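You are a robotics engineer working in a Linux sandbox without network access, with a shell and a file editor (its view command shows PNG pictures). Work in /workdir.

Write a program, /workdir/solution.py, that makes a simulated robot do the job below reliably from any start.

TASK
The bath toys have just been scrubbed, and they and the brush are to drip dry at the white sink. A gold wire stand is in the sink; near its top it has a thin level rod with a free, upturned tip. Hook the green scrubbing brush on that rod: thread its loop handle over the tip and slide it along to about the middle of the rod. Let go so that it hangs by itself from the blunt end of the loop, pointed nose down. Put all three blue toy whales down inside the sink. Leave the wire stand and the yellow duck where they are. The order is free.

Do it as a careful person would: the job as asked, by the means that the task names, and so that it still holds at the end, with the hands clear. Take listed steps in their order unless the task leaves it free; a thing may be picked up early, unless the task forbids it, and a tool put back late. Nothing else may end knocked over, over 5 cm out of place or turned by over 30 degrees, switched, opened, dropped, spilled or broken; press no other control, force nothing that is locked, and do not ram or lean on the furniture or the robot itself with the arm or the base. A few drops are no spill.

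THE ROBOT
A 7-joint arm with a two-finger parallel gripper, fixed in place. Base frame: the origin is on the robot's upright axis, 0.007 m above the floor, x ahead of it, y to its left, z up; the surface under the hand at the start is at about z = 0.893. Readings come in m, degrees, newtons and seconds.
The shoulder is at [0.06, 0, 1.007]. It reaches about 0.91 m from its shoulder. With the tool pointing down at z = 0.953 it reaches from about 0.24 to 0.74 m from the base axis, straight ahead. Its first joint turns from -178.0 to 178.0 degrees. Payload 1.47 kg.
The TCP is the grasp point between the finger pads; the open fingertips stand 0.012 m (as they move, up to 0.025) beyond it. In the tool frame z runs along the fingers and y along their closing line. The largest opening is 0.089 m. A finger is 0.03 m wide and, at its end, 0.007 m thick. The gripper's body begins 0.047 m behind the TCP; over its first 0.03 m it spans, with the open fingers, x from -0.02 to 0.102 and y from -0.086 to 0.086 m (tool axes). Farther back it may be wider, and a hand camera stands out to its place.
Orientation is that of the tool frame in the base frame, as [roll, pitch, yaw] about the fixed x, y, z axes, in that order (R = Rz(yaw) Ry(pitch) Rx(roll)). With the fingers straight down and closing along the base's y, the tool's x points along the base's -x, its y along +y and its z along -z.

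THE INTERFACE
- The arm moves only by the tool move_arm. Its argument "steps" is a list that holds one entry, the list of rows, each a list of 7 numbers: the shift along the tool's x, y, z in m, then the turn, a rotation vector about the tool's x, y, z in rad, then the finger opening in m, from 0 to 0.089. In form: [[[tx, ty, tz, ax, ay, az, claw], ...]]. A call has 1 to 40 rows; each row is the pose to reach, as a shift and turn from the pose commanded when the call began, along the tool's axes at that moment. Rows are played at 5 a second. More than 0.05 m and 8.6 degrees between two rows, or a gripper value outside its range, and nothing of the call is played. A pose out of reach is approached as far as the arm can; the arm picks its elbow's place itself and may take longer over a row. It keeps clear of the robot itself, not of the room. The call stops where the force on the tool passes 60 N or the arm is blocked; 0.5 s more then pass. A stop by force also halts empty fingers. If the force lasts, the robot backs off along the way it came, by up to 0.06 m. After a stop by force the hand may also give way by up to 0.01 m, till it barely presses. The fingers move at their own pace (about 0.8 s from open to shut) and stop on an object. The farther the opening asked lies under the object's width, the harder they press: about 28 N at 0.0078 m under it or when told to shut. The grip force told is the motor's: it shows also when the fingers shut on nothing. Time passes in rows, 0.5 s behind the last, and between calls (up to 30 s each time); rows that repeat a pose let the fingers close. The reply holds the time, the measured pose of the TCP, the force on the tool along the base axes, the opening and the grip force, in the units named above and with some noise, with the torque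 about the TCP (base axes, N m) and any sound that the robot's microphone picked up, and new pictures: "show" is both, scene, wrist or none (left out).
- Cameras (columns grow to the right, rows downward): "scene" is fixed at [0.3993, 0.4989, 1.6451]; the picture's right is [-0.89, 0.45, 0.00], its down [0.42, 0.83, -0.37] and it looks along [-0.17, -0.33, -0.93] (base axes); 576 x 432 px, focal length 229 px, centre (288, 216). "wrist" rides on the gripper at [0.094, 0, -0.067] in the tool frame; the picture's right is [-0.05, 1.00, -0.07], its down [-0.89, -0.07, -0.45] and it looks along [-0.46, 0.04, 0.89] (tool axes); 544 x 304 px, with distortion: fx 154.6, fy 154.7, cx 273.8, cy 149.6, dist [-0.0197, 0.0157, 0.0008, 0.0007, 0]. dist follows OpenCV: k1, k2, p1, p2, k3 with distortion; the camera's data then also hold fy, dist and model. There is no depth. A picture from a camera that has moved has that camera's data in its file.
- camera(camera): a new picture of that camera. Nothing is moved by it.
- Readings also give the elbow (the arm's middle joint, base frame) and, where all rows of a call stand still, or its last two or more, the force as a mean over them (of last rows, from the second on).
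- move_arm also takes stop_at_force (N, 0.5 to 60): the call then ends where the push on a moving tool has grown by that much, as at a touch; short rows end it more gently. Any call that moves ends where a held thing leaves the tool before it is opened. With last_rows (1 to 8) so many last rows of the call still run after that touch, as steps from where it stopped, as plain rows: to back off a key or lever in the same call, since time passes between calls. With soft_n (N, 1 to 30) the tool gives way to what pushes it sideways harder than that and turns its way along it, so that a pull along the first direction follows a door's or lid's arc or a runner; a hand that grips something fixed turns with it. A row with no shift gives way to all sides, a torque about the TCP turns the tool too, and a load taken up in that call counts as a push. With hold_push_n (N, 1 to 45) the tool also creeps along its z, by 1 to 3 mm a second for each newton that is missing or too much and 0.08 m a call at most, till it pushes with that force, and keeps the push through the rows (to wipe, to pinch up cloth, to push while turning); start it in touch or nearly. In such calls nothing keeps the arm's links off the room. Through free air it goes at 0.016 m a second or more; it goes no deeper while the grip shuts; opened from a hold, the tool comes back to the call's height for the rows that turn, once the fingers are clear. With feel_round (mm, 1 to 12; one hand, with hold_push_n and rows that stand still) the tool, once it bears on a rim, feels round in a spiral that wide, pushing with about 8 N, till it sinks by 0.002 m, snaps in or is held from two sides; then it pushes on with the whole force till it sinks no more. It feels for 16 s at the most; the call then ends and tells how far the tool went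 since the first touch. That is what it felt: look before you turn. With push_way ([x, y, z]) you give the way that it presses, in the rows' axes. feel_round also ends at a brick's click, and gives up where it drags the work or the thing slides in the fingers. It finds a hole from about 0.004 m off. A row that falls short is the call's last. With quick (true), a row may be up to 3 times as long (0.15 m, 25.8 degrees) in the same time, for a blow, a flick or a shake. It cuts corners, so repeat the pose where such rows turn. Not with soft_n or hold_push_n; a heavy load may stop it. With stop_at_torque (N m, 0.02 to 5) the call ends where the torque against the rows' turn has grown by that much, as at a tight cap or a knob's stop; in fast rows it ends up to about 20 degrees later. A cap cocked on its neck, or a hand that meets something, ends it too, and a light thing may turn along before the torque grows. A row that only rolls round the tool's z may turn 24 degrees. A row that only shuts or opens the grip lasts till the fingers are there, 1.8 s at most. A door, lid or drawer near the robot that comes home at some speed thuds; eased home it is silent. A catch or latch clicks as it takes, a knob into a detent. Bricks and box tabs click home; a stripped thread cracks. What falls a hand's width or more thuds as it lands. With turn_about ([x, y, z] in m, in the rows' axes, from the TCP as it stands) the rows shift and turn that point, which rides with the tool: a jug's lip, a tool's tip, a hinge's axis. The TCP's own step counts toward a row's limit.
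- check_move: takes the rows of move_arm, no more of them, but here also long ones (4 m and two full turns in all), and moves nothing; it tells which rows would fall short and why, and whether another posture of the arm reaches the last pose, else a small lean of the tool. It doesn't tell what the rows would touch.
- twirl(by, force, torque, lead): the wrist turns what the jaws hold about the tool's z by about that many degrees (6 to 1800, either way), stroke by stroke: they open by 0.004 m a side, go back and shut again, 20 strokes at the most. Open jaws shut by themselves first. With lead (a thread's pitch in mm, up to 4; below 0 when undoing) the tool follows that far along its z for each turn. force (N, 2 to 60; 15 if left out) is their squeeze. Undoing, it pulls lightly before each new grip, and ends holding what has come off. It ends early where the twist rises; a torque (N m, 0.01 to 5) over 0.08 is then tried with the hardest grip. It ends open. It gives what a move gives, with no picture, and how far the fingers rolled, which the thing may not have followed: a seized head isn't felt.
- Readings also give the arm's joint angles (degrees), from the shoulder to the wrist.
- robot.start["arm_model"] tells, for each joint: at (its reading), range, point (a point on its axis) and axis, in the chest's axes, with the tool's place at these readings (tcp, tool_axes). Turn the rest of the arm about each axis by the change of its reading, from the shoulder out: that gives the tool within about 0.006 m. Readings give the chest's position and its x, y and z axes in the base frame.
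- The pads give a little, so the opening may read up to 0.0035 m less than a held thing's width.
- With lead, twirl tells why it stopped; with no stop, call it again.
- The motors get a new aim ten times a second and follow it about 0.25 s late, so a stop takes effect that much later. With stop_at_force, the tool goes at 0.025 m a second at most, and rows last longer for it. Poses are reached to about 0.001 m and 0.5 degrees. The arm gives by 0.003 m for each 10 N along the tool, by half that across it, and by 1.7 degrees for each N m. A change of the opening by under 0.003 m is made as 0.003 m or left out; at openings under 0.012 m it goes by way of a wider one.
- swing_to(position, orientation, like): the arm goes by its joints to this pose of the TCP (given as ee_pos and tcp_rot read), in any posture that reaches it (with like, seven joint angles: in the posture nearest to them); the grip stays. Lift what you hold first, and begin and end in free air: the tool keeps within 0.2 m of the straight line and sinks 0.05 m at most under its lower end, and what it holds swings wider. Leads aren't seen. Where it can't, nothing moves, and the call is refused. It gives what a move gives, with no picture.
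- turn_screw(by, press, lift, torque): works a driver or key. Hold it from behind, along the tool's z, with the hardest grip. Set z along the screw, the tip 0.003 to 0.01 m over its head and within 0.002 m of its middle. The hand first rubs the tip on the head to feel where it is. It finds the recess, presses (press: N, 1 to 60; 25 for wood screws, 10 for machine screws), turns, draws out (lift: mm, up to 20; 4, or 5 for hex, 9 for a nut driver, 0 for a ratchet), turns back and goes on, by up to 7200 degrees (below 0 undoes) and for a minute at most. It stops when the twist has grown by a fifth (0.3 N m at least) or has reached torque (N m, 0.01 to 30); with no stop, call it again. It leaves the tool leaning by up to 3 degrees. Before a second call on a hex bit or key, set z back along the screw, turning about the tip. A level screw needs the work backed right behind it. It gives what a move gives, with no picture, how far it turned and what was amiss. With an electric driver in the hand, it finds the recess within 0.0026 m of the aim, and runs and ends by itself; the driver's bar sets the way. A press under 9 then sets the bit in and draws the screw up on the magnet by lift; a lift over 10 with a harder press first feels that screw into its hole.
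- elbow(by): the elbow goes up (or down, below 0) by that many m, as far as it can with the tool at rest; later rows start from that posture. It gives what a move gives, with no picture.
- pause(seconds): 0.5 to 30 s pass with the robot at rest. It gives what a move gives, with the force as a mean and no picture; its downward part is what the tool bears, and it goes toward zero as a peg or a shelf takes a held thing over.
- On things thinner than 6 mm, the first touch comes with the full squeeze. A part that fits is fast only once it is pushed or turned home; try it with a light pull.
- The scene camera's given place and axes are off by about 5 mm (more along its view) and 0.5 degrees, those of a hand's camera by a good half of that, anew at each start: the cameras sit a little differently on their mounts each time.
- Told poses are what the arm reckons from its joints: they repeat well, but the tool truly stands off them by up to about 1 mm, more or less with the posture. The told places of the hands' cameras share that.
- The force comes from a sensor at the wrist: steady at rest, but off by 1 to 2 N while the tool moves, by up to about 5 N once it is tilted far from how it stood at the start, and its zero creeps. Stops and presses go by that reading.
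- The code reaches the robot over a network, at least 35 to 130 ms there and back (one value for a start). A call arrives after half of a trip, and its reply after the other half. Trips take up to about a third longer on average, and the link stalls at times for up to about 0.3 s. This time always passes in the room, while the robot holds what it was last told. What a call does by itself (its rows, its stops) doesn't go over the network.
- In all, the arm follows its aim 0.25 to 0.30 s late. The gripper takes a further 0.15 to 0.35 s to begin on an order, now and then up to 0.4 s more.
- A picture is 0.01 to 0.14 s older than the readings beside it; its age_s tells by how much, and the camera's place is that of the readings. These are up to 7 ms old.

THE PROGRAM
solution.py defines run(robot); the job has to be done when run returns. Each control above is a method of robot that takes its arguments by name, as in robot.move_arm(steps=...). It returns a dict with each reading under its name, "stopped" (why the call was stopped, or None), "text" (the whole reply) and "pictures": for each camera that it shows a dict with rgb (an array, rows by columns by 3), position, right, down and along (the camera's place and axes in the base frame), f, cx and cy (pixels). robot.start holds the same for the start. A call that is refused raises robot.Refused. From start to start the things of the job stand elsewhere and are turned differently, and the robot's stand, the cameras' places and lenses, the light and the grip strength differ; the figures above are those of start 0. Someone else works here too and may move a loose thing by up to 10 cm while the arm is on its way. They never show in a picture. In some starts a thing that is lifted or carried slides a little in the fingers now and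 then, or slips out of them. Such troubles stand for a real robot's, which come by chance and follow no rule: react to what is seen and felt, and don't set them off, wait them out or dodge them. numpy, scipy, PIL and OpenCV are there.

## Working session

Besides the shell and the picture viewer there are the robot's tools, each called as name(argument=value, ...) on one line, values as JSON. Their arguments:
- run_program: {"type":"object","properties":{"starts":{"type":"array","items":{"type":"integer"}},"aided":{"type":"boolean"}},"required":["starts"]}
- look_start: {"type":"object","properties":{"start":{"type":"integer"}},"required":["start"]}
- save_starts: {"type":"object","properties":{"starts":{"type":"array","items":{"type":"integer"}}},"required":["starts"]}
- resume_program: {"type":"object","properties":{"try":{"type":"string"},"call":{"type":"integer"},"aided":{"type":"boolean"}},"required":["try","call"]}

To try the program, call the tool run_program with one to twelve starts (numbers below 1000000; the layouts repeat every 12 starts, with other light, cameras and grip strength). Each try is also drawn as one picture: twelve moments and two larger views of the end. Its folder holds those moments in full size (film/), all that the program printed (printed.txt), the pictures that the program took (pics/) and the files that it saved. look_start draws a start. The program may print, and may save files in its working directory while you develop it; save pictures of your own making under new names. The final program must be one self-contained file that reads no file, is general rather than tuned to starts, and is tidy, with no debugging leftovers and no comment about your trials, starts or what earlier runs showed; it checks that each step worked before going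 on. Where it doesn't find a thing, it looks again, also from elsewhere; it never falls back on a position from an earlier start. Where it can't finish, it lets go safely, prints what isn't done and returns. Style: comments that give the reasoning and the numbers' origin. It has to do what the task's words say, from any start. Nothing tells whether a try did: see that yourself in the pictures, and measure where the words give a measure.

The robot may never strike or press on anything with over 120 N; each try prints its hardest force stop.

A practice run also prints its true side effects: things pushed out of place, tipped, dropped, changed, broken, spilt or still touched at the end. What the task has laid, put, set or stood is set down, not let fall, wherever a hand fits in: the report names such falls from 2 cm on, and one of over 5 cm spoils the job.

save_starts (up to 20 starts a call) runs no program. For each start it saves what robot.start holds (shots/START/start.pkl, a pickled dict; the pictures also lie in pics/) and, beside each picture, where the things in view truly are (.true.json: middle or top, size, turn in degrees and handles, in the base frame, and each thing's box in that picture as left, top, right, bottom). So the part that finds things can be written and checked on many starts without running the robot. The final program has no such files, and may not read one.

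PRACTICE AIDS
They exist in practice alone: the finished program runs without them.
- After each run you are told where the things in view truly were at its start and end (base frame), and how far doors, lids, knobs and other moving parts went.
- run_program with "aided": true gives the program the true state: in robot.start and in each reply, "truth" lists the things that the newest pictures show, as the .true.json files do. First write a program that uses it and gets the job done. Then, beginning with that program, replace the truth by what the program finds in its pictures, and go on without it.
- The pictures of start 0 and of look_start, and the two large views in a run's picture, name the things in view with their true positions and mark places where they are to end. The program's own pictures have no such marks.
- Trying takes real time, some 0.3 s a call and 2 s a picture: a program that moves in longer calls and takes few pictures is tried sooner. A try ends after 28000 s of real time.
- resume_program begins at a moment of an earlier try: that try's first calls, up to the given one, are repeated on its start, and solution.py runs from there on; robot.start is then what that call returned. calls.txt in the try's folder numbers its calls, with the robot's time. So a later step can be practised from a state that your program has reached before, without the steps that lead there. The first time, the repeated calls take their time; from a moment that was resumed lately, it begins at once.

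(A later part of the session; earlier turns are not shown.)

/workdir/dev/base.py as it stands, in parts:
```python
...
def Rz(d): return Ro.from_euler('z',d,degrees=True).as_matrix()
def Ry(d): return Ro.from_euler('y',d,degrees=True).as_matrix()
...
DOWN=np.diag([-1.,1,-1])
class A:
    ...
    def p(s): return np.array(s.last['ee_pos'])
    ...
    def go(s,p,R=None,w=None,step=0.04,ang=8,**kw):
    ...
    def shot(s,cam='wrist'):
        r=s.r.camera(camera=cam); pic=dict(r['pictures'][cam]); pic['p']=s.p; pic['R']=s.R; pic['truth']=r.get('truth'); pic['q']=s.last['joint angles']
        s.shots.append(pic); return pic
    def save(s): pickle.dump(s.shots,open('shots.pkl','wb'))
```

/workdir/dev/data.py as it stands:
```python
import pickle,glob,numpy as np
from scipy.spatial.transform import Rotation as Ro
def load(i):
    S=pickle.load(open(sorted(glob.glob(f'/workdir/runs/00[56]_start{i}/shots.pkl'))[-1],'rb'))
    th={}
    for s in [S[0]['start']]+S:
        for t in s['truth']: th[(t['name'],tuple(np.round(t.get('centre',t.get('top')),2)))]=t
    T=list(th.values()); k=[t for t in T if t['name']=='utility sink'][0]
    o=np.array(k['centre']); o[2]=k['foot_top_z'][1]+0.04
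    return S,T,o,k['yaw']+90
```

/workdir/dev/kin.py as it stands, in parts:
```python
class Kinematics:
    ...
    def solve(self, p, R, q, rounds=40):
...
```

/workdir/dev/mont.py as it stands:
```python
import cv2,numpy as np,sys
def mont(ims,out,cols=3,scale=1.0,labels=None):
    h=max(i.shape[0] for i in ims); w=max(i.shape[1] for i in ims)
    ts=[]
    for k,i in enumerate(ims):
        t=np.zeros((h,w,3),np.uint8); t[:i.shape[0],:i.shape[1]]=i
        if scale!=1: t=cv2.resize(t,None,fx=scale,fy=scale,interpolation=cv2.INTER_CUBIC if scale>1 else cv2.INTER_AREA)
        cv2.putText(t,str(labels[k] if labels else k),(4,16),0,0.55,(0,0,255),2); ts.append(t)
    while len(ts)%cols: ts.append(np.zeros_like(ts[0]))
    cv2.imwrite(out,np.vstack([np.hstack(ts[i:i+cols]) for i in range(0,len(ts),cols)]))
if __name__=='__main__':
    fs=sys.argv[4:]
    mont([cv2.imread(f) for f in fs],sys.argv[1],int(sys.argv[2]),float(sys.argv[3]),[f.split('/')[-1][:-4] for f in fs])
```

View /workdir/v/m.png

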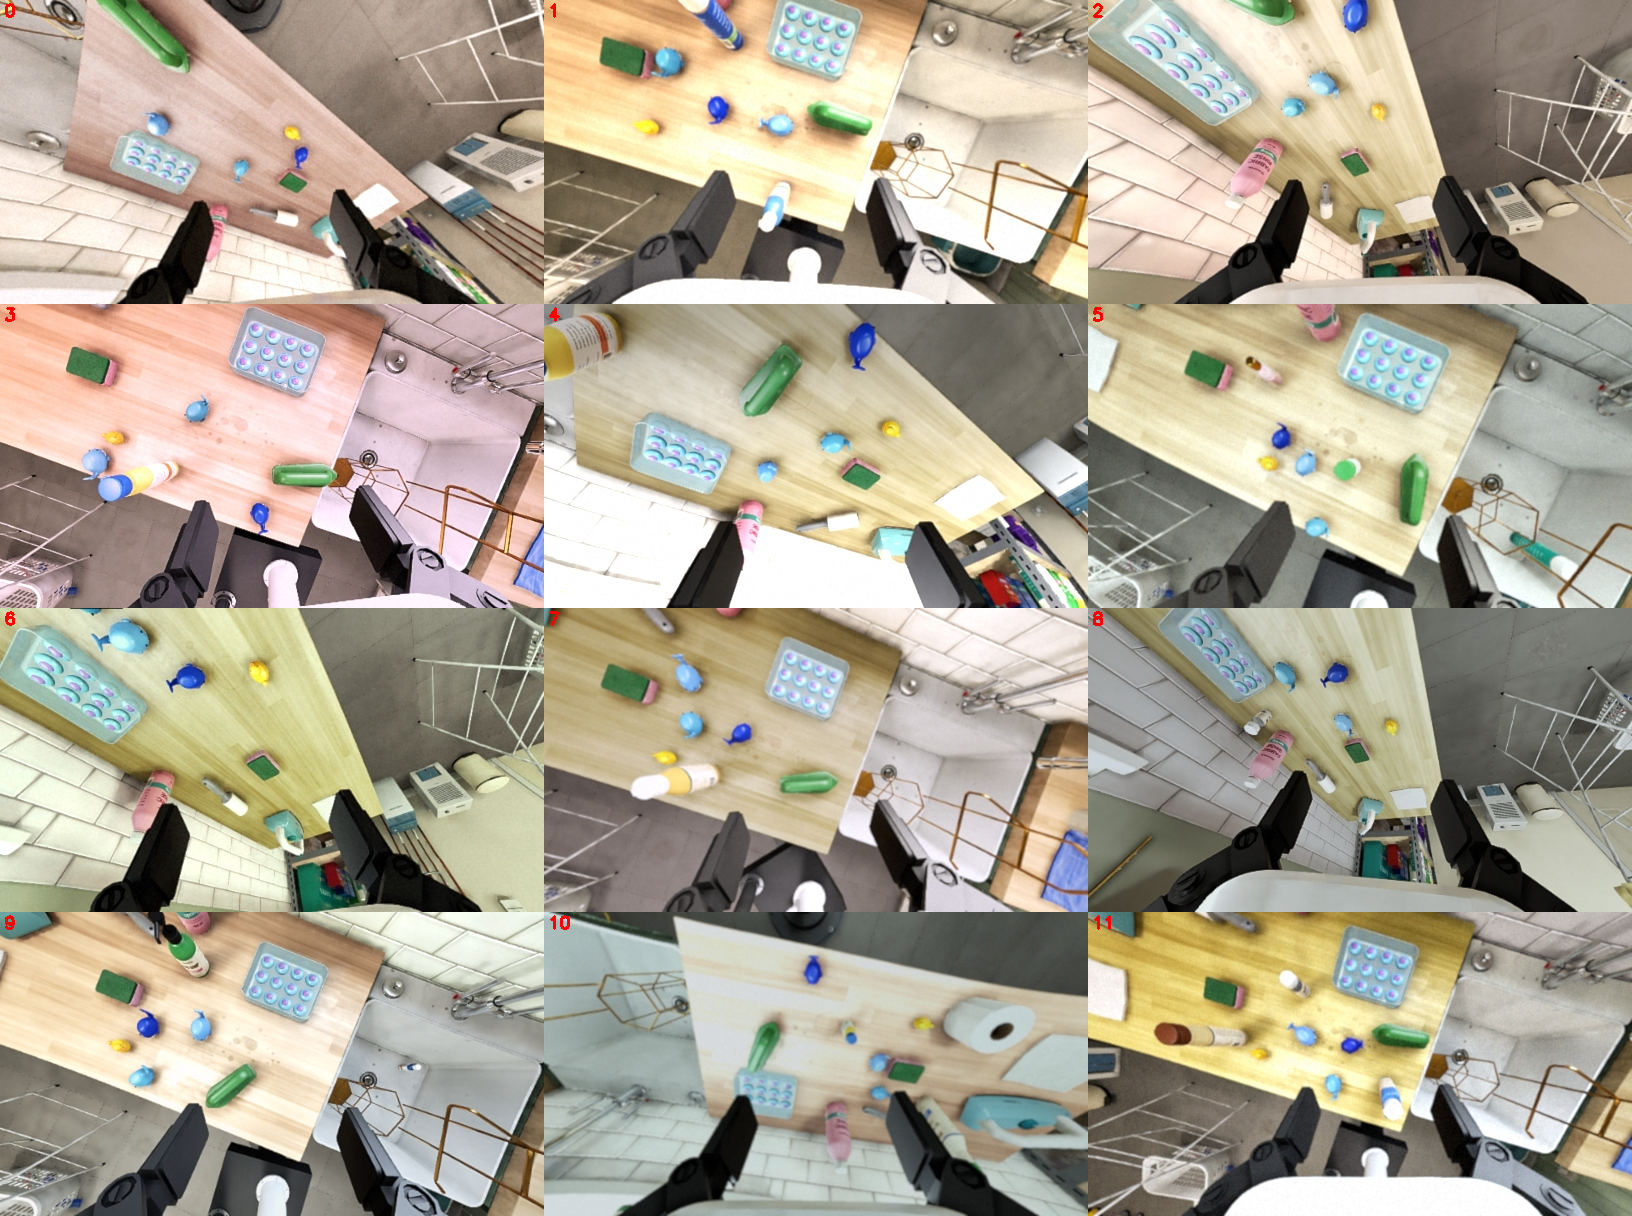

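```bash
cd /workdir
cat dev/base.py dev/kin.py > solution.py; cat >> solution.py <<'E'
def run(robot):
    a=A(robot); k=Kinematics(robot.start)
    a.go([a.p[0],a.p[1],1.3])
    def swing(p,R,q7=0):
        az=np.degrees(np.arctan2(p[1],p[0]-.06))
        q,e=k.solve(np.array(p),R,np.radians([az,-10,0,100,0,80,q7])); q=q[0]
        a.last=robot.swing_to(position=list(p),orientation=Ro.from_matrix(R).as_euler('xyz',degrees=True).tolist(),like=np.degrees(q).tolist())
        print('swing',e,np.degrees(q).round(),a.last['joint angles'],a.last['stopped'],a.last['force'],a.last['gripper_width'])
    def tr(n):
        s=a.shot(); print('   ',[(t['centre'],t['yaw'],t['tilt']) for t in s['truth'] if t['name']==n],a.last['finger_force'])
        return [t for t in s['truth'] if t['name']==n]
    T={t['name']:t for t in robot.start['truth']}
    rod=np.array(T['roll stand arm']['top'])-[0,0,0.003]; Rs=Rz(T['roll stand arm']['yaw']+90)
    f=np.radians(40); z=np.array([np.sin(f),0,-np.cos(f)]); x=np.array([np.cos(f),0,np.sin(f)]); G=np.c_[x,np.cross(z,x),z]
    g=np.array([0.003,0,0.076])-z*0.013
    t=T['scrubbing brush']
    for i in range(2):
        b=np.array(t['centre'])-[0,0,0.042]; Rb=Rz(t['yaw'])
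        if i==0: swing(b+[0,0,0.35],Rb@G)
        a.go(b+Rb@g+[0,0,0.08],Rb@G,0.06); t=tr('scrubbing brush')[0]
    a.go(b+Rb@g,Rb@G,step=0.02); a.go(a.p,w=0); tr('scrubbing brush')
    a.go(a.p+[0,0,0.2],step=0.03); print(robot.pause(seconds=0.5)['force']); tr('scrubbing brush')
    H=Rs@np.array([[0,-1,0],[0,0,1],[-1,0,0.]])
    at=lambda s,bx: rod+Rs@[s,0,0]+H@(g-[bx,0,0.052])
    swing(at(-0.125,-0.022)+Rs@[0,0.05,0.05],H@G)
    a.go(at(-0.125,-0.022),H@G); tr('scrubbing brush')
    a.go(at(-0.06,-0.022),H@G,stop_at_force=3); tr('scrubbing brush')
    a.go(at(0,-0.022),H@G,stop_at_force=3); print(robot.pause(seconds=0.5)['force'])
    for bx in (-0.048,-0.05,-0.052,-0.054,-0.055):
        a.go(at(0,bx),H@G,step=0.005,stop_at_force=3); print(robot.pause(seconds=0.5)['force'])
    tr('scrubbing brush'); a.shot('scene')
    a.go(a.p,w=0.06); tr('scrubbing brush')
    a.go(a.p-a.R[:,2]*0.08,step=0.015); tr('scrubbing brush'); a.shot('scene')
    a.go(a.p+[0,0,0.12])
    w=[t for t in robot.start['truth'] if t['name']=='toy whale'][0]
    for i in range(2):
        c=np.array(w['centre']); c[2]=w['foot_top_z'][0]; c+=Rz(w['yaw'])@[0,-0.008,0.028]; R=Rz(w['yaw']-90)@DOWN
        if i==0: swing(c+[0,0,0.25],R)
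        a.go(c+[0,0,0.08],R,0.075); w=min(tr('toy whale'),key=lambda t:np.linalg.norm(t['centre']-c))
    a.go(c,R,step=0.02); a.go(c,R,w=0); tr('toy whale')
    a.go(c+[0,0,0.25],R); tr('toy whale')
    swing([0.45,0.1,1.28],Ry(-20)@Rz(180)@DOWN);swing([0.4,-0.35,1.25],Rz(-40)@Ry(-20)@Rz(180)@DOWN)
    R=Rz(180)@DOWN
    swing([0.58,-0.43,1.0],R); a.go([0.58,-0.43,0.64],R); tr('toy whale'); a.shot('scene')
    a.go([0.58,-0.43,0.56],R,step=0.005,stop_at_force=3); print(a.last['text']); tr('toy whale')
    a.go(a.p,w=0.075);a.go(a.p+[0,0,0.1]); tr('toy whale'); a.go(a.p+[0,0,0.3])
    a.save()
E
```

```text
(no output)
```

run_program(starts=[6], aided=true)

```text
start 6: the program crashed; ended at 42 s after 38 calls; force stops 0; side effects: none; picture: runs/006_start6/film.png
truly, at the start (base frame, m): scrubbing brush middle [0.426, 0.064, 0.951], turned -75.0 degrees; roll stand arm top [0.536, -0.178, 1.094], turned -76.0 degrees; toy whale middle [0.564, 0.324, 0.935], turned -116.0 degrees; utility sink middle [0.683, -0.313, 0.439], turned -90.0 degrees; toy whale middle [0.601, 0.21, 0.935], turned -123.0 degrees; toy whale middle [0.6, 0.127, 0.935], turned -177.0 degrees
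truly, at the end (base frame, m): scrubbing brush middle [0.497, 0.113, 0.951], turned -74.0 degrees; roll stand arm top [0.536, -0.178, 1.094], turned -76.0 degrees; toy whale middle [0.564, 0.324, 0.935], turned -116.0 degrees; utility sink middle [0.683, -0.313, 0.439], turned -90.0 degrees; toy whale middle [0.601, 0.21, 0.935], turned -123.0 degrees; toy whale middle [0.6, 0.127, 0.935], turned -177.0 degrees; tap spout middle [0.846, -0.311, 1.139], turned to 0.0 degrees (shut 0.0, open 60.0); laundry capsule middle [0.725, 0.149, 0.923], turned 83.0 degrees
truly, parts that move: tap spout turns from 0 (shut) to 60 (open) degrees: 0 at the start, 0 to 0 on the way, 0 at the end; hot tap turns from 0 (shut) to 85 (open) degrees: 0 at the start, 0 to 0 on the way, 0 at the end
.305] [-0.3, 0.0, 0.0] 0.0 24.5
[-0.4, 0.0, 0.0]
go [ 0.5278 -0.1451  1.0484] err [ 0.0003 -0.0008  0.    ] 0.41 None [-4.3, -7.8, 5.4, 124.4, -56.1, 63.6, -76.1] [0.073, 0.0039, 1.3041] [-0.1, 0.0, 0.0] 0.0 27.4
[-0.4, 0.4, 0.1]
go [ 0.5278 -0.1451  1.0464] err [ 0.0002  0.0002 -0.0004] 0.65 None [-4.3, -7.6, 5.4, 124.5, -55.6, 63.4, -75.5] [0.073, 0.0041, 1.304] [0.0, 0.5, 0.1] 0.0 30.0
[-0.1, 0.2, 0.2]
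go [ 0.5278 -0.1451  1.0444] err [-0.0008  0.0002 -0.0009] 0.17 None [-4.3, -7.7, 5.4, 124.9, -55.7, 63.2, -76.0] [0.073, 0.0041, 1.304] [-0.2, 0.1, -0.2] 0.0 31.9
[0.0, 0.1, 0.0]
go [ 0.5278 -0.1451  1.0424] err [0.0005 0.0008 0.0005] 0.12 None [-4.2, -7.4, 5.4, 124.7, -55.8, 63.2, -75.8] [0.0739, 0.0042, 1.3041] [0.1, 0.0, 0.2] 0.0 33.7
[0.0, 0.0, 0.0]
go [ 0.5278 -0.1451  1.0414] err [-0.0002 -0.0005 -0.0006] 0.12 None [-4.3, -7.5, 5.3, 125.1, -56.0, 62.8, -75.6] [0.0739, 0.0042, 1.3041] [0.0, 0.3, 0.1] 0.0 35.5
[0.1, 0.4, -0.2]
    [([0.497, 0.113, 0.951], -74.0, 0)] 19.8
go [ 0.5276 -0.1456  1.0408] err [-0.0004  0.0003  0.0002] 0.41 None [-4.3, -7.5, 5.4, 125.2, -56.3, 63.0, -75.2] [0.0739, 0.0042, 1.3041] [-0.3, 0.4, 0.1] 0.0605 38.3
    [([0.497, 0.113, 0.951], -74.0, 0)] 0.0
go [ 0.5124 -0.0855  1.0921] err [0.0008 0.0002 0.0004] 0.1 None [0.1, -11.1, 10.4, 120.5, -50.7, 74.4, -77.4] [0.0539, 0.0099, 1.304] [-0.1, 0.3, -0.4] 0.0605 40.1
    [([0.497, 0.113, 0.951], -74.0, 0)] 0.2
go [ 0.5132 -0.0853  1.2125] err [-0.0006 -0.0005 -0.0004] 0.1 None [0.5, -10.9, 11.1, 102.7, -48.2, 86.6, -90.3] [0.0551, 0.0099, 1.3042] [0.1, 0.4, -0.2] 0.0605 41.6
Traceback (most recent call last):
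  File "solution.py", line 99, in run
    if i==0: swing(c+[0,0,0.25],R)
             ~~~~~^^^^^^^^^^^^^^^^
  File "solution.py", line 68, in swing
    a.last=robot.swing_to(position=list(p),orientation=Ro.from_matrix(R).as_euler('xyz',degrees=True).tolist(),like=np.degrees(q).tolist())
           ~~~~~~~~~~~~~~^^^^^^^^^^^^^^^^^^^^^^^^^^^^^^^^^^^^^^^^^^^^^^^^^^^^^^^^^^^^^^^^^^^^^^^^^^^^^^^^^^^^^^^^^^^^^^^^^^^^^^^^^^^^^^^^^^
Refused: it found no way there; nothing moved
```

```bash
cd /workdir; d=$(ls -d runs/*start6|tail -1); echo $d; cat $d/printed.txt | sed -E 's/\] \[[-0-9., ]+\] \[/] [/' | cut -c1-220 | head -52;  python3 dev/mont.py v/m.png 4 0.72 $(ls $d/pics/*.png | tail -20)
```

```text
runs/006_start6
go [ 0.346  -0.1837  1.3   ] err [ 0.0001 -0.0002  0.0008] 0.1 None [-33.2, -8.2, 0.4, 67.2, 0.1, 120.9, 147.3] [0.4, 0.0, 0.4] 0.0889 1.1
swing [0.] [-3.5, -12.7, 32.3, 88.3, -34.1, 108.8, 92.7] None [-0.1, 0.0, 0.0] 0.0889
go [0.4246 0.0692 1.075 ] err [ 0.0003 -0.0001 -0.0007] 0.47 None [-1.4, -19.4, 30.4, 123.0, -29.6, 84.0, 108.1] [0.5, 0.4, -0.2] 0.0601 4.5
    [([0.426, 0.064, 0.951], -75.0, 0)] 0.1
go [0.4246 0.0692 1.075 ] err [0.0001 0.     0.0003] 0.25 None [-1.3, -19.4, 30.3, 122.9, -29.6, 84.2, 107.4] [-0.2, 0.0, 0.1] 0.0601 5.4
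    [([0.426, 0.064, 0.951], -75.0, 0)] 0.0
go [0.4246 0.0692 0.995 ] err [ 0.0007 -0.0001 -0.0001] 0.38 None [-1.5, -16.3, 31.4, 132.7, -31.5, 73.9, 115.6] [0.1, 0.1, 0.2] 0.0601 7.0
go [0.4253 0.0691 0.9949] err [0.     0.0001 0.0002] 0.0 None [-1.5, -16.3, 31.4, 132.7, -31.5, 73.9, 115.5] [0.2, 0.3, 0.3] 0.0 8.8
    [([0.497, 0.113, 0.951], -74.0, 0)] 20.0
go [0.4253 0.0692 1.1951] err [-0.0001  0.      0.0006] 0.14 None [-3.0, -17.5, 30.8, 102.5, -30.4, 99.4, 97.8] [0.0, 0.2, -0.1] 0.0 10.9
[0.0, 0.1, -0.1]
    [([0.497, 0.113, 0.951], -74.0, 0)] 20.1
swing [0.] [-1.8, -37.0, 7.4, 137.5, -46.8, 74.9, -88.4] None [0.2, 0.1, -0.2] 0.0
go [ 0.4065 -0.1753  1.0744] err [0.0002 0.0004 0.0006] 0.17 None [-4.8, -34.0, 1.0, 143.5, -53.4, 63.9, -85.9] [-0.1, 0.1, -0.1] 0.0 18.2
    [([0.497, 0.113, 0.951], -74.0, 0)] 19.6
go [ 0.4696 -0.1596  1.0744] err [-0.0003 -0.0004 -0.0005] 0.17 None [-4.6, -20.6, 3.5, 132.9, -53.6, 64.1, -81.9] [0.0, 0.1, -0.2] 0.0 21.5
    [([0.497, 0.113, 0.951], -74.0, 0)] 19.8
go [ 0.5278 -0.1451  1.0744] err [-0.0003 -0.      0.001 ] 0.17 None [-4.0, -9.1, 5.4, 121.7, -53.8, 66.0, -80.0] [-0.3, 0.0, 0.0] 0.0 24.5
[-0.4, 0.0, 0.0]
go [ 0.5278 -0.1451  1.0484] err [ 0.0003 -0.0008  0.    ] 0.41 None [-4.3, -7.8, 5.4, 124.4, -56.1, 63.6, -76.1] [-0.1, 0.0, 0.0] 0.0 27.4
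[-0.4, 0.4, 0.1]
go [ 0.5278 -0.1451  1.0464] err [ 0.0002  0.0002 -0.0004] 0.65 None [-4.3, -7.6, 5.4, 124.5, -55.6, 63.4, -75.5] [0.0, 0.5, 0.1] 0.0 30.0
[-0.1, 0.2, 0.2]
go [ 0.5278 -0.1451  1.0444] err [-0.0008  0.0002 -0.0009] 0.17 None [-4.3, -7.7, 5.4, 124.9, -55.7, 63.2, -76.0] [-0.2, 0.1, -0.2] 0.0 31.9
[0.0, 0.1, 0.0]
go [ 0.5278 -0.1451  1.0424] err [0.0005 0.0008 0.0005] 0.12 None [-4.2, -7.4, 5.4, 124.7, -55.8, 63.2, -75.8] [0.1, 0.0, 0.2] 0.0 33.7
[0.0, 0.0, 0.0]
go [ 0.5278 -0.1451  1.0414] err [-0.0002 -0.0005 -0.0006] 0.12 None [-4.3, -7.5, 5.3, 125.1, -56.0, 62.8, -75.6] [0.0, 0.3, 0.1] 0.0 35.5
[0.1, 0.4, -0.2]
    [([0.497, 0.113, 0.951], -74.0, 0)] 19.8
go [ 0.5276 -0.1456  1.0408] err [-0.0004  0.0003  0.0002] 0.41 None [-4.3, -7.5, 5.4, 125.2, -56.3, 63.0, -75.2] [-0.3, 0.4, 0.1] 0.0605 38.3
    [([0.497, 0.113, 0.951], -74.0, 0)] 0.0
go [ 0.5124 -0.0855  1.0921] err [0.0008 0.0002 0.0004] 0.1 None [0.1, -11.1, 10.4, 120.5, -50.7, 74.4, -77.4] [-0.1, 0.3, -0.4] 0.0605 40.1
    [([0.497, 0.113, 0.951], -74.0, 0)] 0.2
go [ 0.5132 -0.0853  1.2125] err [-0.0006 -0.0005 -0.0004] 0.1 None [0.5, -10.9, 11.1, 102.7, -48.2, 86.6, -90.3] [0.1, 0.4, -0.2] 0.0605 41.6
Traceback (most recent call last):
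  File "solution.py", line 99, in run
    if i==0: swing(c+[0,0,0.25],R)
             ~~~~~^^^^^^^^^^^^^^^^
  File "solution.py", line 68, in swing
    a.last=robot.swing_to(position=list(p),orientation=Ro.from_matrix(R).as_euler('xyz',degrees=True).tolist(),like=np.degrees(q).tolist())
           ~~~~~~~~~~~~~~^^^^^^^^^^^^^^^^^^^^^^^^^^^^^^^^^^^^^^^^^^^^^^^^^^^^^^^^^^^^^^^^^^^^^^^^^^^^^^^^^^^^^^^^^^^^^^^^^^^^^^^^^^^^^^^^^^
Refused: it found no way there; nothing moved
```

View /workdir/v/m.png

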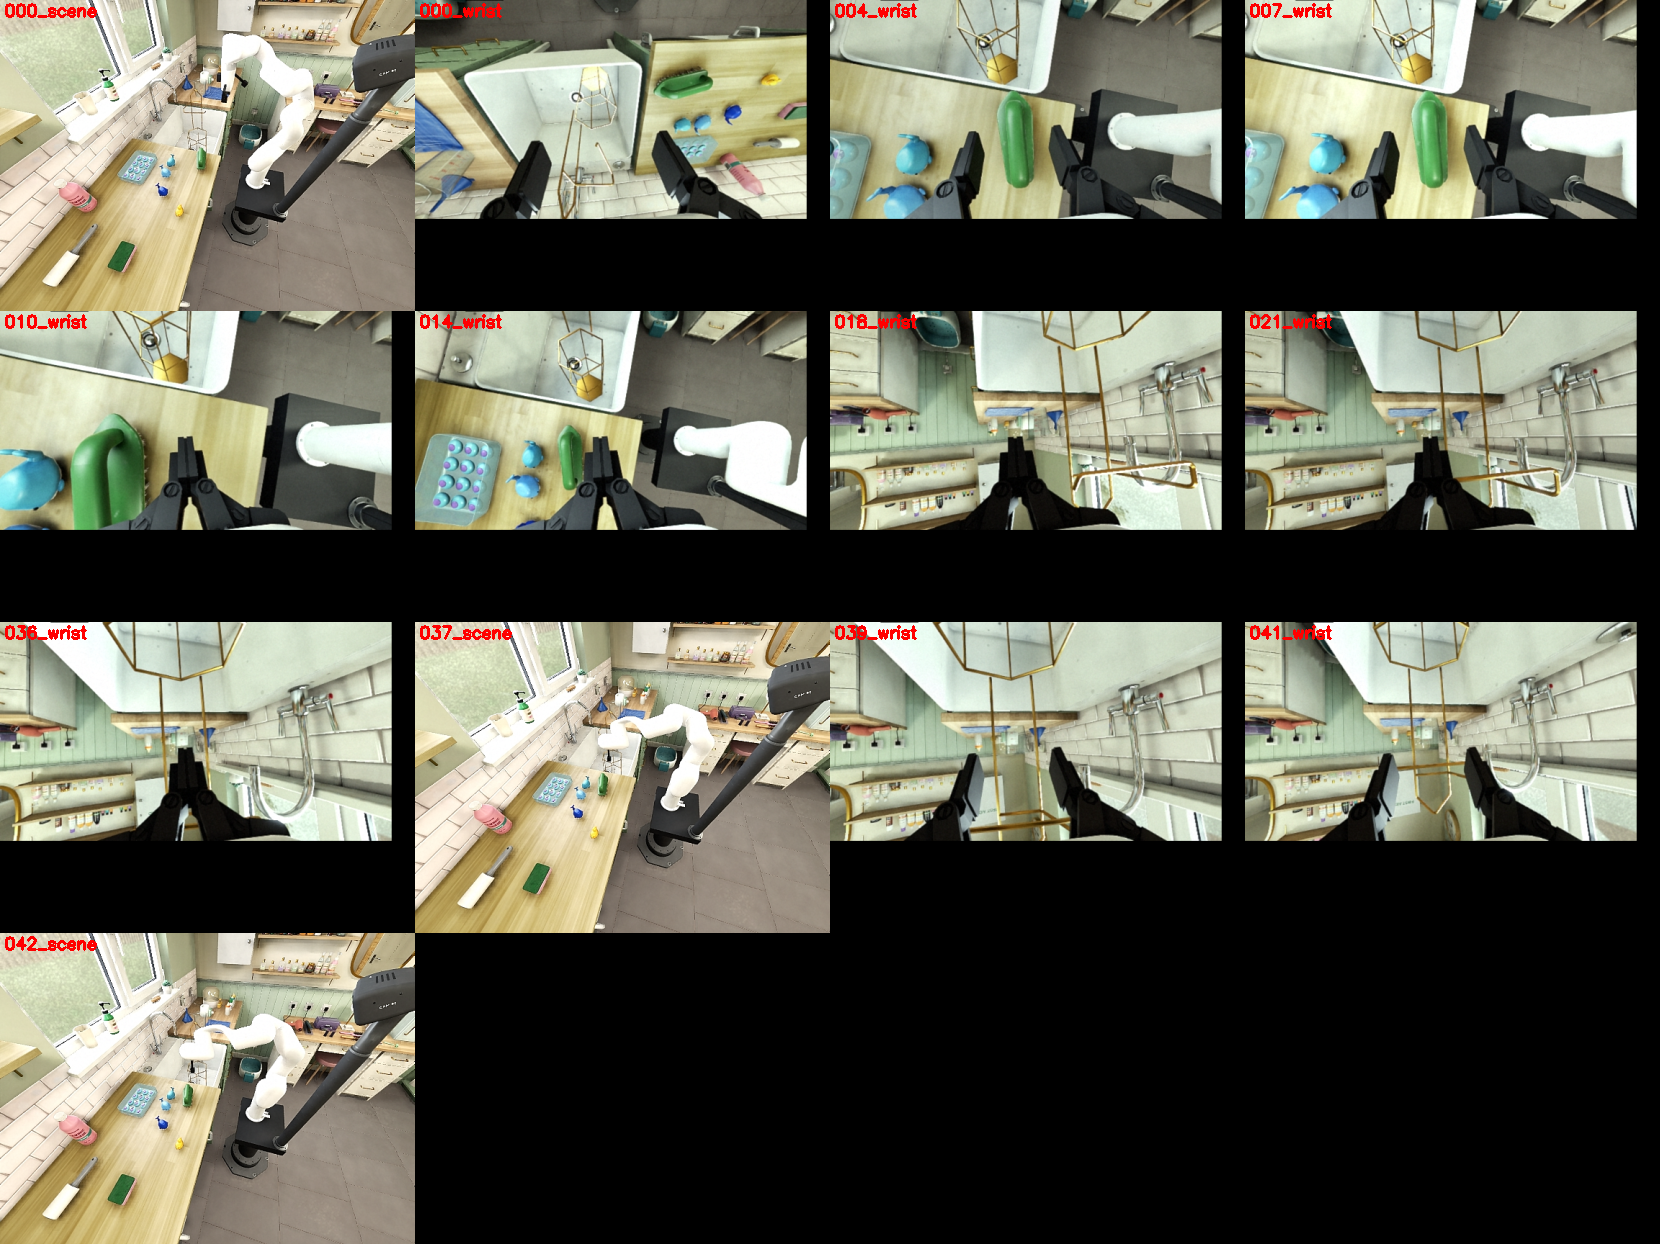

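```bash
cd /workdir
python3 - <<'E'
s=open('solution.py').read()
s=s.replace("""    for i in range(2):
        b=np""","""    for i in range(3):
        b=np""").replace("Rb@G,0.06); t=tr('scrubbing brush')[0]","Rb@G,0.06); a.go(b+Rb@g+[0,0,0.04],Rb@G); t=tr('scrubbing brush')[0]")
s=s.replace("R=Rz(w['yaw']-90)@DOWN","R=Rz(w['yaw']-90)@DOWN").replace("if i==0: swing(c+[0,0,0.25],R)","if i==0: swing(c+[0,0,0.2],R)")
s=s.replace("a.go(c+[0,0,0.25],R)","a.go(c+[0,0,0.18],R)")
s=s.replace("a.go(c+[0,0,0.08],R,0.075)","a.go(c+[0,0,0.05],R,0.075)")
open('solution.py','w').write(s)
E
sed -i 's/00\[56\]_start/005_start/' dev/data.py
```

```text
(no output)
```

run_program(starts=[6], aided=true)

```text
start 6: the program ran to its end; ended at 74 s after 64 calls; force stops 0; side effects: none; picture: runs/007_start6/film.png
truly, at the start (base frame, m): scrubbing brush middle [0.426, 0.064, 0.951], turned -75.0 degrees; roll stand arm top [0.536, -0.178, 1.094], turned -76.0 degrees; toy whale middle [0.564, 0.324, 0.935], turned -116.0 degrees; utility sink middle [0.683, -0.313, 0.439], turned -90.0 degrees; toy whale middle [0.601, 0.21, 0.935], turned -123.0 degrees; toy whale middle [0.6, 0.127, 0.935], turned -177.0 degrees
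truly, at the end (base frame, m): scrubbing brush middle [0.533, -0.172, 1.039], turned 105.0 degrees; roll stand arm top [0.536, -0.178, 1.094], turned -76.0 degrees; toy whale middle [0.588, -0.428, 0.585], turned -90.0 degrees; utility sink middle [0.683, -0.313, 0.439], turned -90.0 degrees; toy whale middle [0.601, 0.21, 0.935], turned -123.0 degrees; toy whale middle [0.6, 0.127, 0.935], turned -177.0 degrees; tap spout middle [0.846, -0.311, 1.139], turned to 0.0 degrees (shut 0.0, open 60.0); cold tap middle [0.924, -0.374, 0.94], turned to -0.0 degrees (shut 0.0, open 85.0); toilet roll stand middle [0.544, -0.197, 0.884], turned -76.0 degrees; hot tap middle [0.923, -0.247, 0.94], turned to 0.0 degrees (shut 0.0, open 85.0); microfibre cloth middle [0.534, -0.831, 0.912], its own corners [[0.659, -0.952, 0.914], [0.656, -0.72, 0.918], [0.419, -0.712, 0.913], [0.417, -0.951, 0.913]], 100% lying open
truly, parts that move: tap spout turns from 0 (shut) to 60 (open) degrees: 0 at the start, 0 to 0 on the way, 0 at the end; hot tap turns from 0 (shut) to 85 (open) degrees: 0 at the start, 0 to 0 on the way, 0 at the end; cold tap turns from 0 (shut) to 85 (open) degrees: -0 at the start, -0 to -0 on the way, -0 at the end; second counter drawer slides from 0 (shut) to 390 (open) mm: 0 at the start, 0 to 0 on the way, 0 at the end
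5
go [0.5568 0.3275 1.117 ] err [-0.     -0.0008 -0.0005] 0.1 None [31.8, 30.0, 2.8, 51.2, -1.4, 98.8, 60.1] [0.2218, 0.103, 1.2341] [-0.2, -0.1, 0.0] 0.0445 54.9
    [([0.564, 0.322, 1.115], -116.0, 0), ([0.601, 0.21, 0.935], -123.0, 0), ([0.6, 0.127, 0.935], -177.0, 0)] 27.4
swing [0.] [ 14. -19.   3.  90.  -5.  90.  16.] [12.9, -19.4, 3.5, 90.0, -4.4, 90.3, 15.5] None [0.2, 0.1, 0.4] 0.0445
swing [0.] [-46.  -7.  -1.  84.   2.  83.  -7.] [-44.4, -7.0, -2.2, 84.0, 2.0, 83.3, -6.8] None [0.0, 0.0, 0.0] 0.0445
swing [0.] [-40.  51.   0.  35.  -0.  93. -40.] [-39.6, 50.4, 0.5, 36.9, -0.5, 92.6, -39.3] None [0.3, 0.2, -0.3] 0.0445
go [ 0.58 -0.43  0.64] err [-0.0012  0.0007 -0.0007] 0.2 None [-39.8, 69.6, 0.2, 62.8, -0.1, 47.7, -39.6] [0.285, -0.1871, 1.0601] [-0.1, 0.4, -0.1] 0.0441 64.2
    [([0.587, -0.431, 0.638], -90.0, 7), ([0.601, 0.21, 0.935], -123.0, 0), ([0.6, 0.127, 0.935], -177.0, 0)] 26.6
go [ 0.58 -0.43  0.56] err [0.0006 0.0007 0.0271] 0.32 stopped in row 13: the force on the tool changed by as much as was asked; the commanded pose now lies on the row's line, as far along as the tool got [-39.7, 78.7, 0.3, 54.6, -0.1, 46.9, -39.6] [0.2891, -0.1901, 1.013] [-0.2, 0.6, 0.9] 0.0441 67.3
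t: 67.3
ee_pos: [0.5806, -0.4293, 0.5871]
tcp_rot: [-179.7, 0.1, 0.0]
force: [-0.2, 0.6, 0.9]
torque: [0.01, 0.03, 0.0]
gripper_width: 0.0441
finger_force: 26.7
joint angles: [-39.7, 78.7, 0.3, 54.6, -0.1, 46.9, -39.6]
elbow: [0.2891, -0.1901, 1.013]
joints allow a turn about the tool's z of: [230.0, -150.0]
chest position: [0.0, 0.0002, 1.0071]
chest axes: [[1.0, 0.0, 0.0], [0.0, 1.0, 0.0], [0.0, 0.0, 1.0]]
stopped in row 13: the force on the tool changed by as much as was asked; the commanded pose now lies on the row's line, as far along as the tool got
    [([0.589, -0.431, 0.586], -90.0, 7), ([0.601, 0.21, 0.935], -123.0, 0), ([0.6, 0.127, 0.935], -177.0, 0)] 26.7
go [ 0.5806 -0.4293  0.5871] err [-0.0011 -0.0007  0.0001] 0.1 None [-39.8, 78.5, 0.3, 55.0, -0.1, 46.7, -39.7] [0.289, -0.19, 1.0139] [0.2, 0.1, 0.0] 0.0749 69.6
go [ 0.5795 -0.43    0.6872] err [-0.0014  0.0013 -0.0028] 0.22 None [-39.8, 63.4, 0.3, 66.4, -0.1, 50.6, -39.7] [0.279, -0.1828, 1.0909] [0.3, -0.1, -0.4] 0.0749 70.8
    [([0.588, -0.428, 0.585], -90.0, 0), ([0.601, 0.21, 0.935], -123.0, 0), ([0.6, 0.127, 0.935], -177.0, 0)] 0.1
go [ 0.5781 -0.4287  0.9844] err [0.0016 0.0003 0.0014] 0.3 None [-39.4, 48.6, -0.1, 42.4, 0.0, 89.2, -39.5] [0.2563, -0.162, 1.161] [0.2, -0.1, 0.3] 0.0749 73.8
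```

```bash
cd /workdir; d=$(ls -d runs/*start6|tail -1); echo $d; cat $d/printed.txt | sed -E 's/err.*None \[[-0-9., ]+\] \[[-0-9., ]+\]//' | cut -c1-160 | head -42;  python3 dev/mont.py v/m.png 4 0.72 $(ls $d/pics/*.png | tail -16)
```

```text
runs/007_start6
go [ 0.346  -0.1837  1.3   ]  [0.4, 0.0, 0.4] 0.0889 1.1
swing [0.] [ -4. -13.  32.  89. -34. 109.  93.] [-3.5, -12.7, 32.3, 88.3, -34.1, 108.8, 92.7] None [-0.1, 0.0, 0.0] 0.0889
go [0.4246 0.0692 1.075 ]  [0.5, 0.4, -0.2] 0.0601 4.5
go [0.4246 0.0692 1.035 ]  [0.1, 0.0, 0.1] 0.0601 5.3
    [([0.412, 0.116, 0.951], -75.0, 0)] 0.0
go [0.4106 0.1212 1.075 ]  [-0.1, 0.2, -0.1] 0.0601 6.4
go [0.4106 0.1212 1.035 ]  [-0.5, -0.2, 0.3] 0.0601 7.3
    [([0.401, 0.157, 0.951], -75.0, 0)] 0.0
go [0.3996 0.1622 1.075 ]  [0.0, 0.0, 0.1] 0.0601 8.3
go [0.3996 0.1622 1.035 ]  [0.3, -0.2, -0.2] 0.0601 9.3
    [([0.401, 0.157, 0.951], -75.0, 0)] 0.1
go [0.3996 0.1622 0.995 ]  [-0.1, 0.2, -0.3] 0.0601 10.6
go [0.3998 0.1621 0.994 ]  [-0.1, 0.0, 0.4] 0.0261 12.0
    [([0.401, 0.157, 0.951], -75.0, 0)] 27.5
go [0.3997 0.1621 1.1942]  [0.1, 0.0, -1.4] 0.0261 14.0
[-0.3, 0.3, -1.0]
    [([0.4, 0.156, 1.151], -75.0, 0)] 28.3
swing [0.] [ -2. -37.   8. 138. -47.  75. -89.] [-1.5, -36.9, 7.2, 137.3, -46.4, 75.3, -88.9] None [0.0, 0.3, -1.3] 0.0261
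go [ 0.4065 -0.1753  1.0744]  [0.0, 0.2, -1.2] 0.0261 21.0
    [([0.416, -0.218, 1.069], -95.0, 90)] 28.2
go [ 0.4696 -0.1596  1.0744]  [-0.2, 0.0, -1.1] 0.0261 24.3
    [([0.48, -0.202, 1.07], -166.0, 90)] 28.1
go [ 0.5278 -0.1451  1.0744]  [0.0, 0.0, -0.9] 0.0261 27.3
[-0.1, 0.2, -0.9]
go [ 0.5278 -0.1451  1.0484]  [-0.1, 0.4, -0.9] 0.0261 30.2
[-0.1, 0.1, -1.0]
go [ 0.5278 -0.1451  1.0464]  [0.1, -0.7, 0.2] 0.0261 32.0
[0.4, -0.7, 1.5]
go [ 0.5278 -0.1451  1.0444] err [-0.0001  0.0004  0.0024] 0.48 stopped in row 1: the force on the tool changed by as much as was asked; the commanded pose now 
[-0.1, 0.0, 0.3]
go [ 0.5278 -0.1451  1.0424] err [0.0005 0.0004 0.0046] 0.28 stopped in row 1: the force on the tool changed by as much as was asked; the commanded pose now lie
[0.0, 0.0, 0.4]
go [ 0.5278 -0.1451  1.0414] err [-0.0002 -0.0001  0.0052] 0.41 stopped in row 2: the force on the tool changed by as much as was asked; the commanded pose now 
[0.1, -0.4, 0.7]
    [([0.537, -0.186, 1.042], 12.0, 90)] 27.8
go [ 0.5276 -0.1452  1.0466]  [0.0, 0.1, 0.1] 0.0601 41.0
    [([0.529, -0.164, 1.041], 108.0, 54)] 0.1
go [ 0.5127 -0.0846  1.0979]  [0.2, -0.1, -0.3] 0.0601 42.9
    [([0.53, -0.166, 1.04], 107.0, 57)] 0.0
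go [ 0.5132 -0.0844  1.2185]  [0.1, -0.2, -0.1] 0.0601 44.4
swing [0.] [ 33.  34.  -0.  40.   0. 105.  59.] [32.4, 34.3, 2.4, 40.6, -1.6, 105.1, 60.1] None [0.2, 0.0, 0.3] 0.0601
go [0.5568 0.3275 0.987 ]  [0.3, 0.4, -0.2] 0.0753 49.7
```

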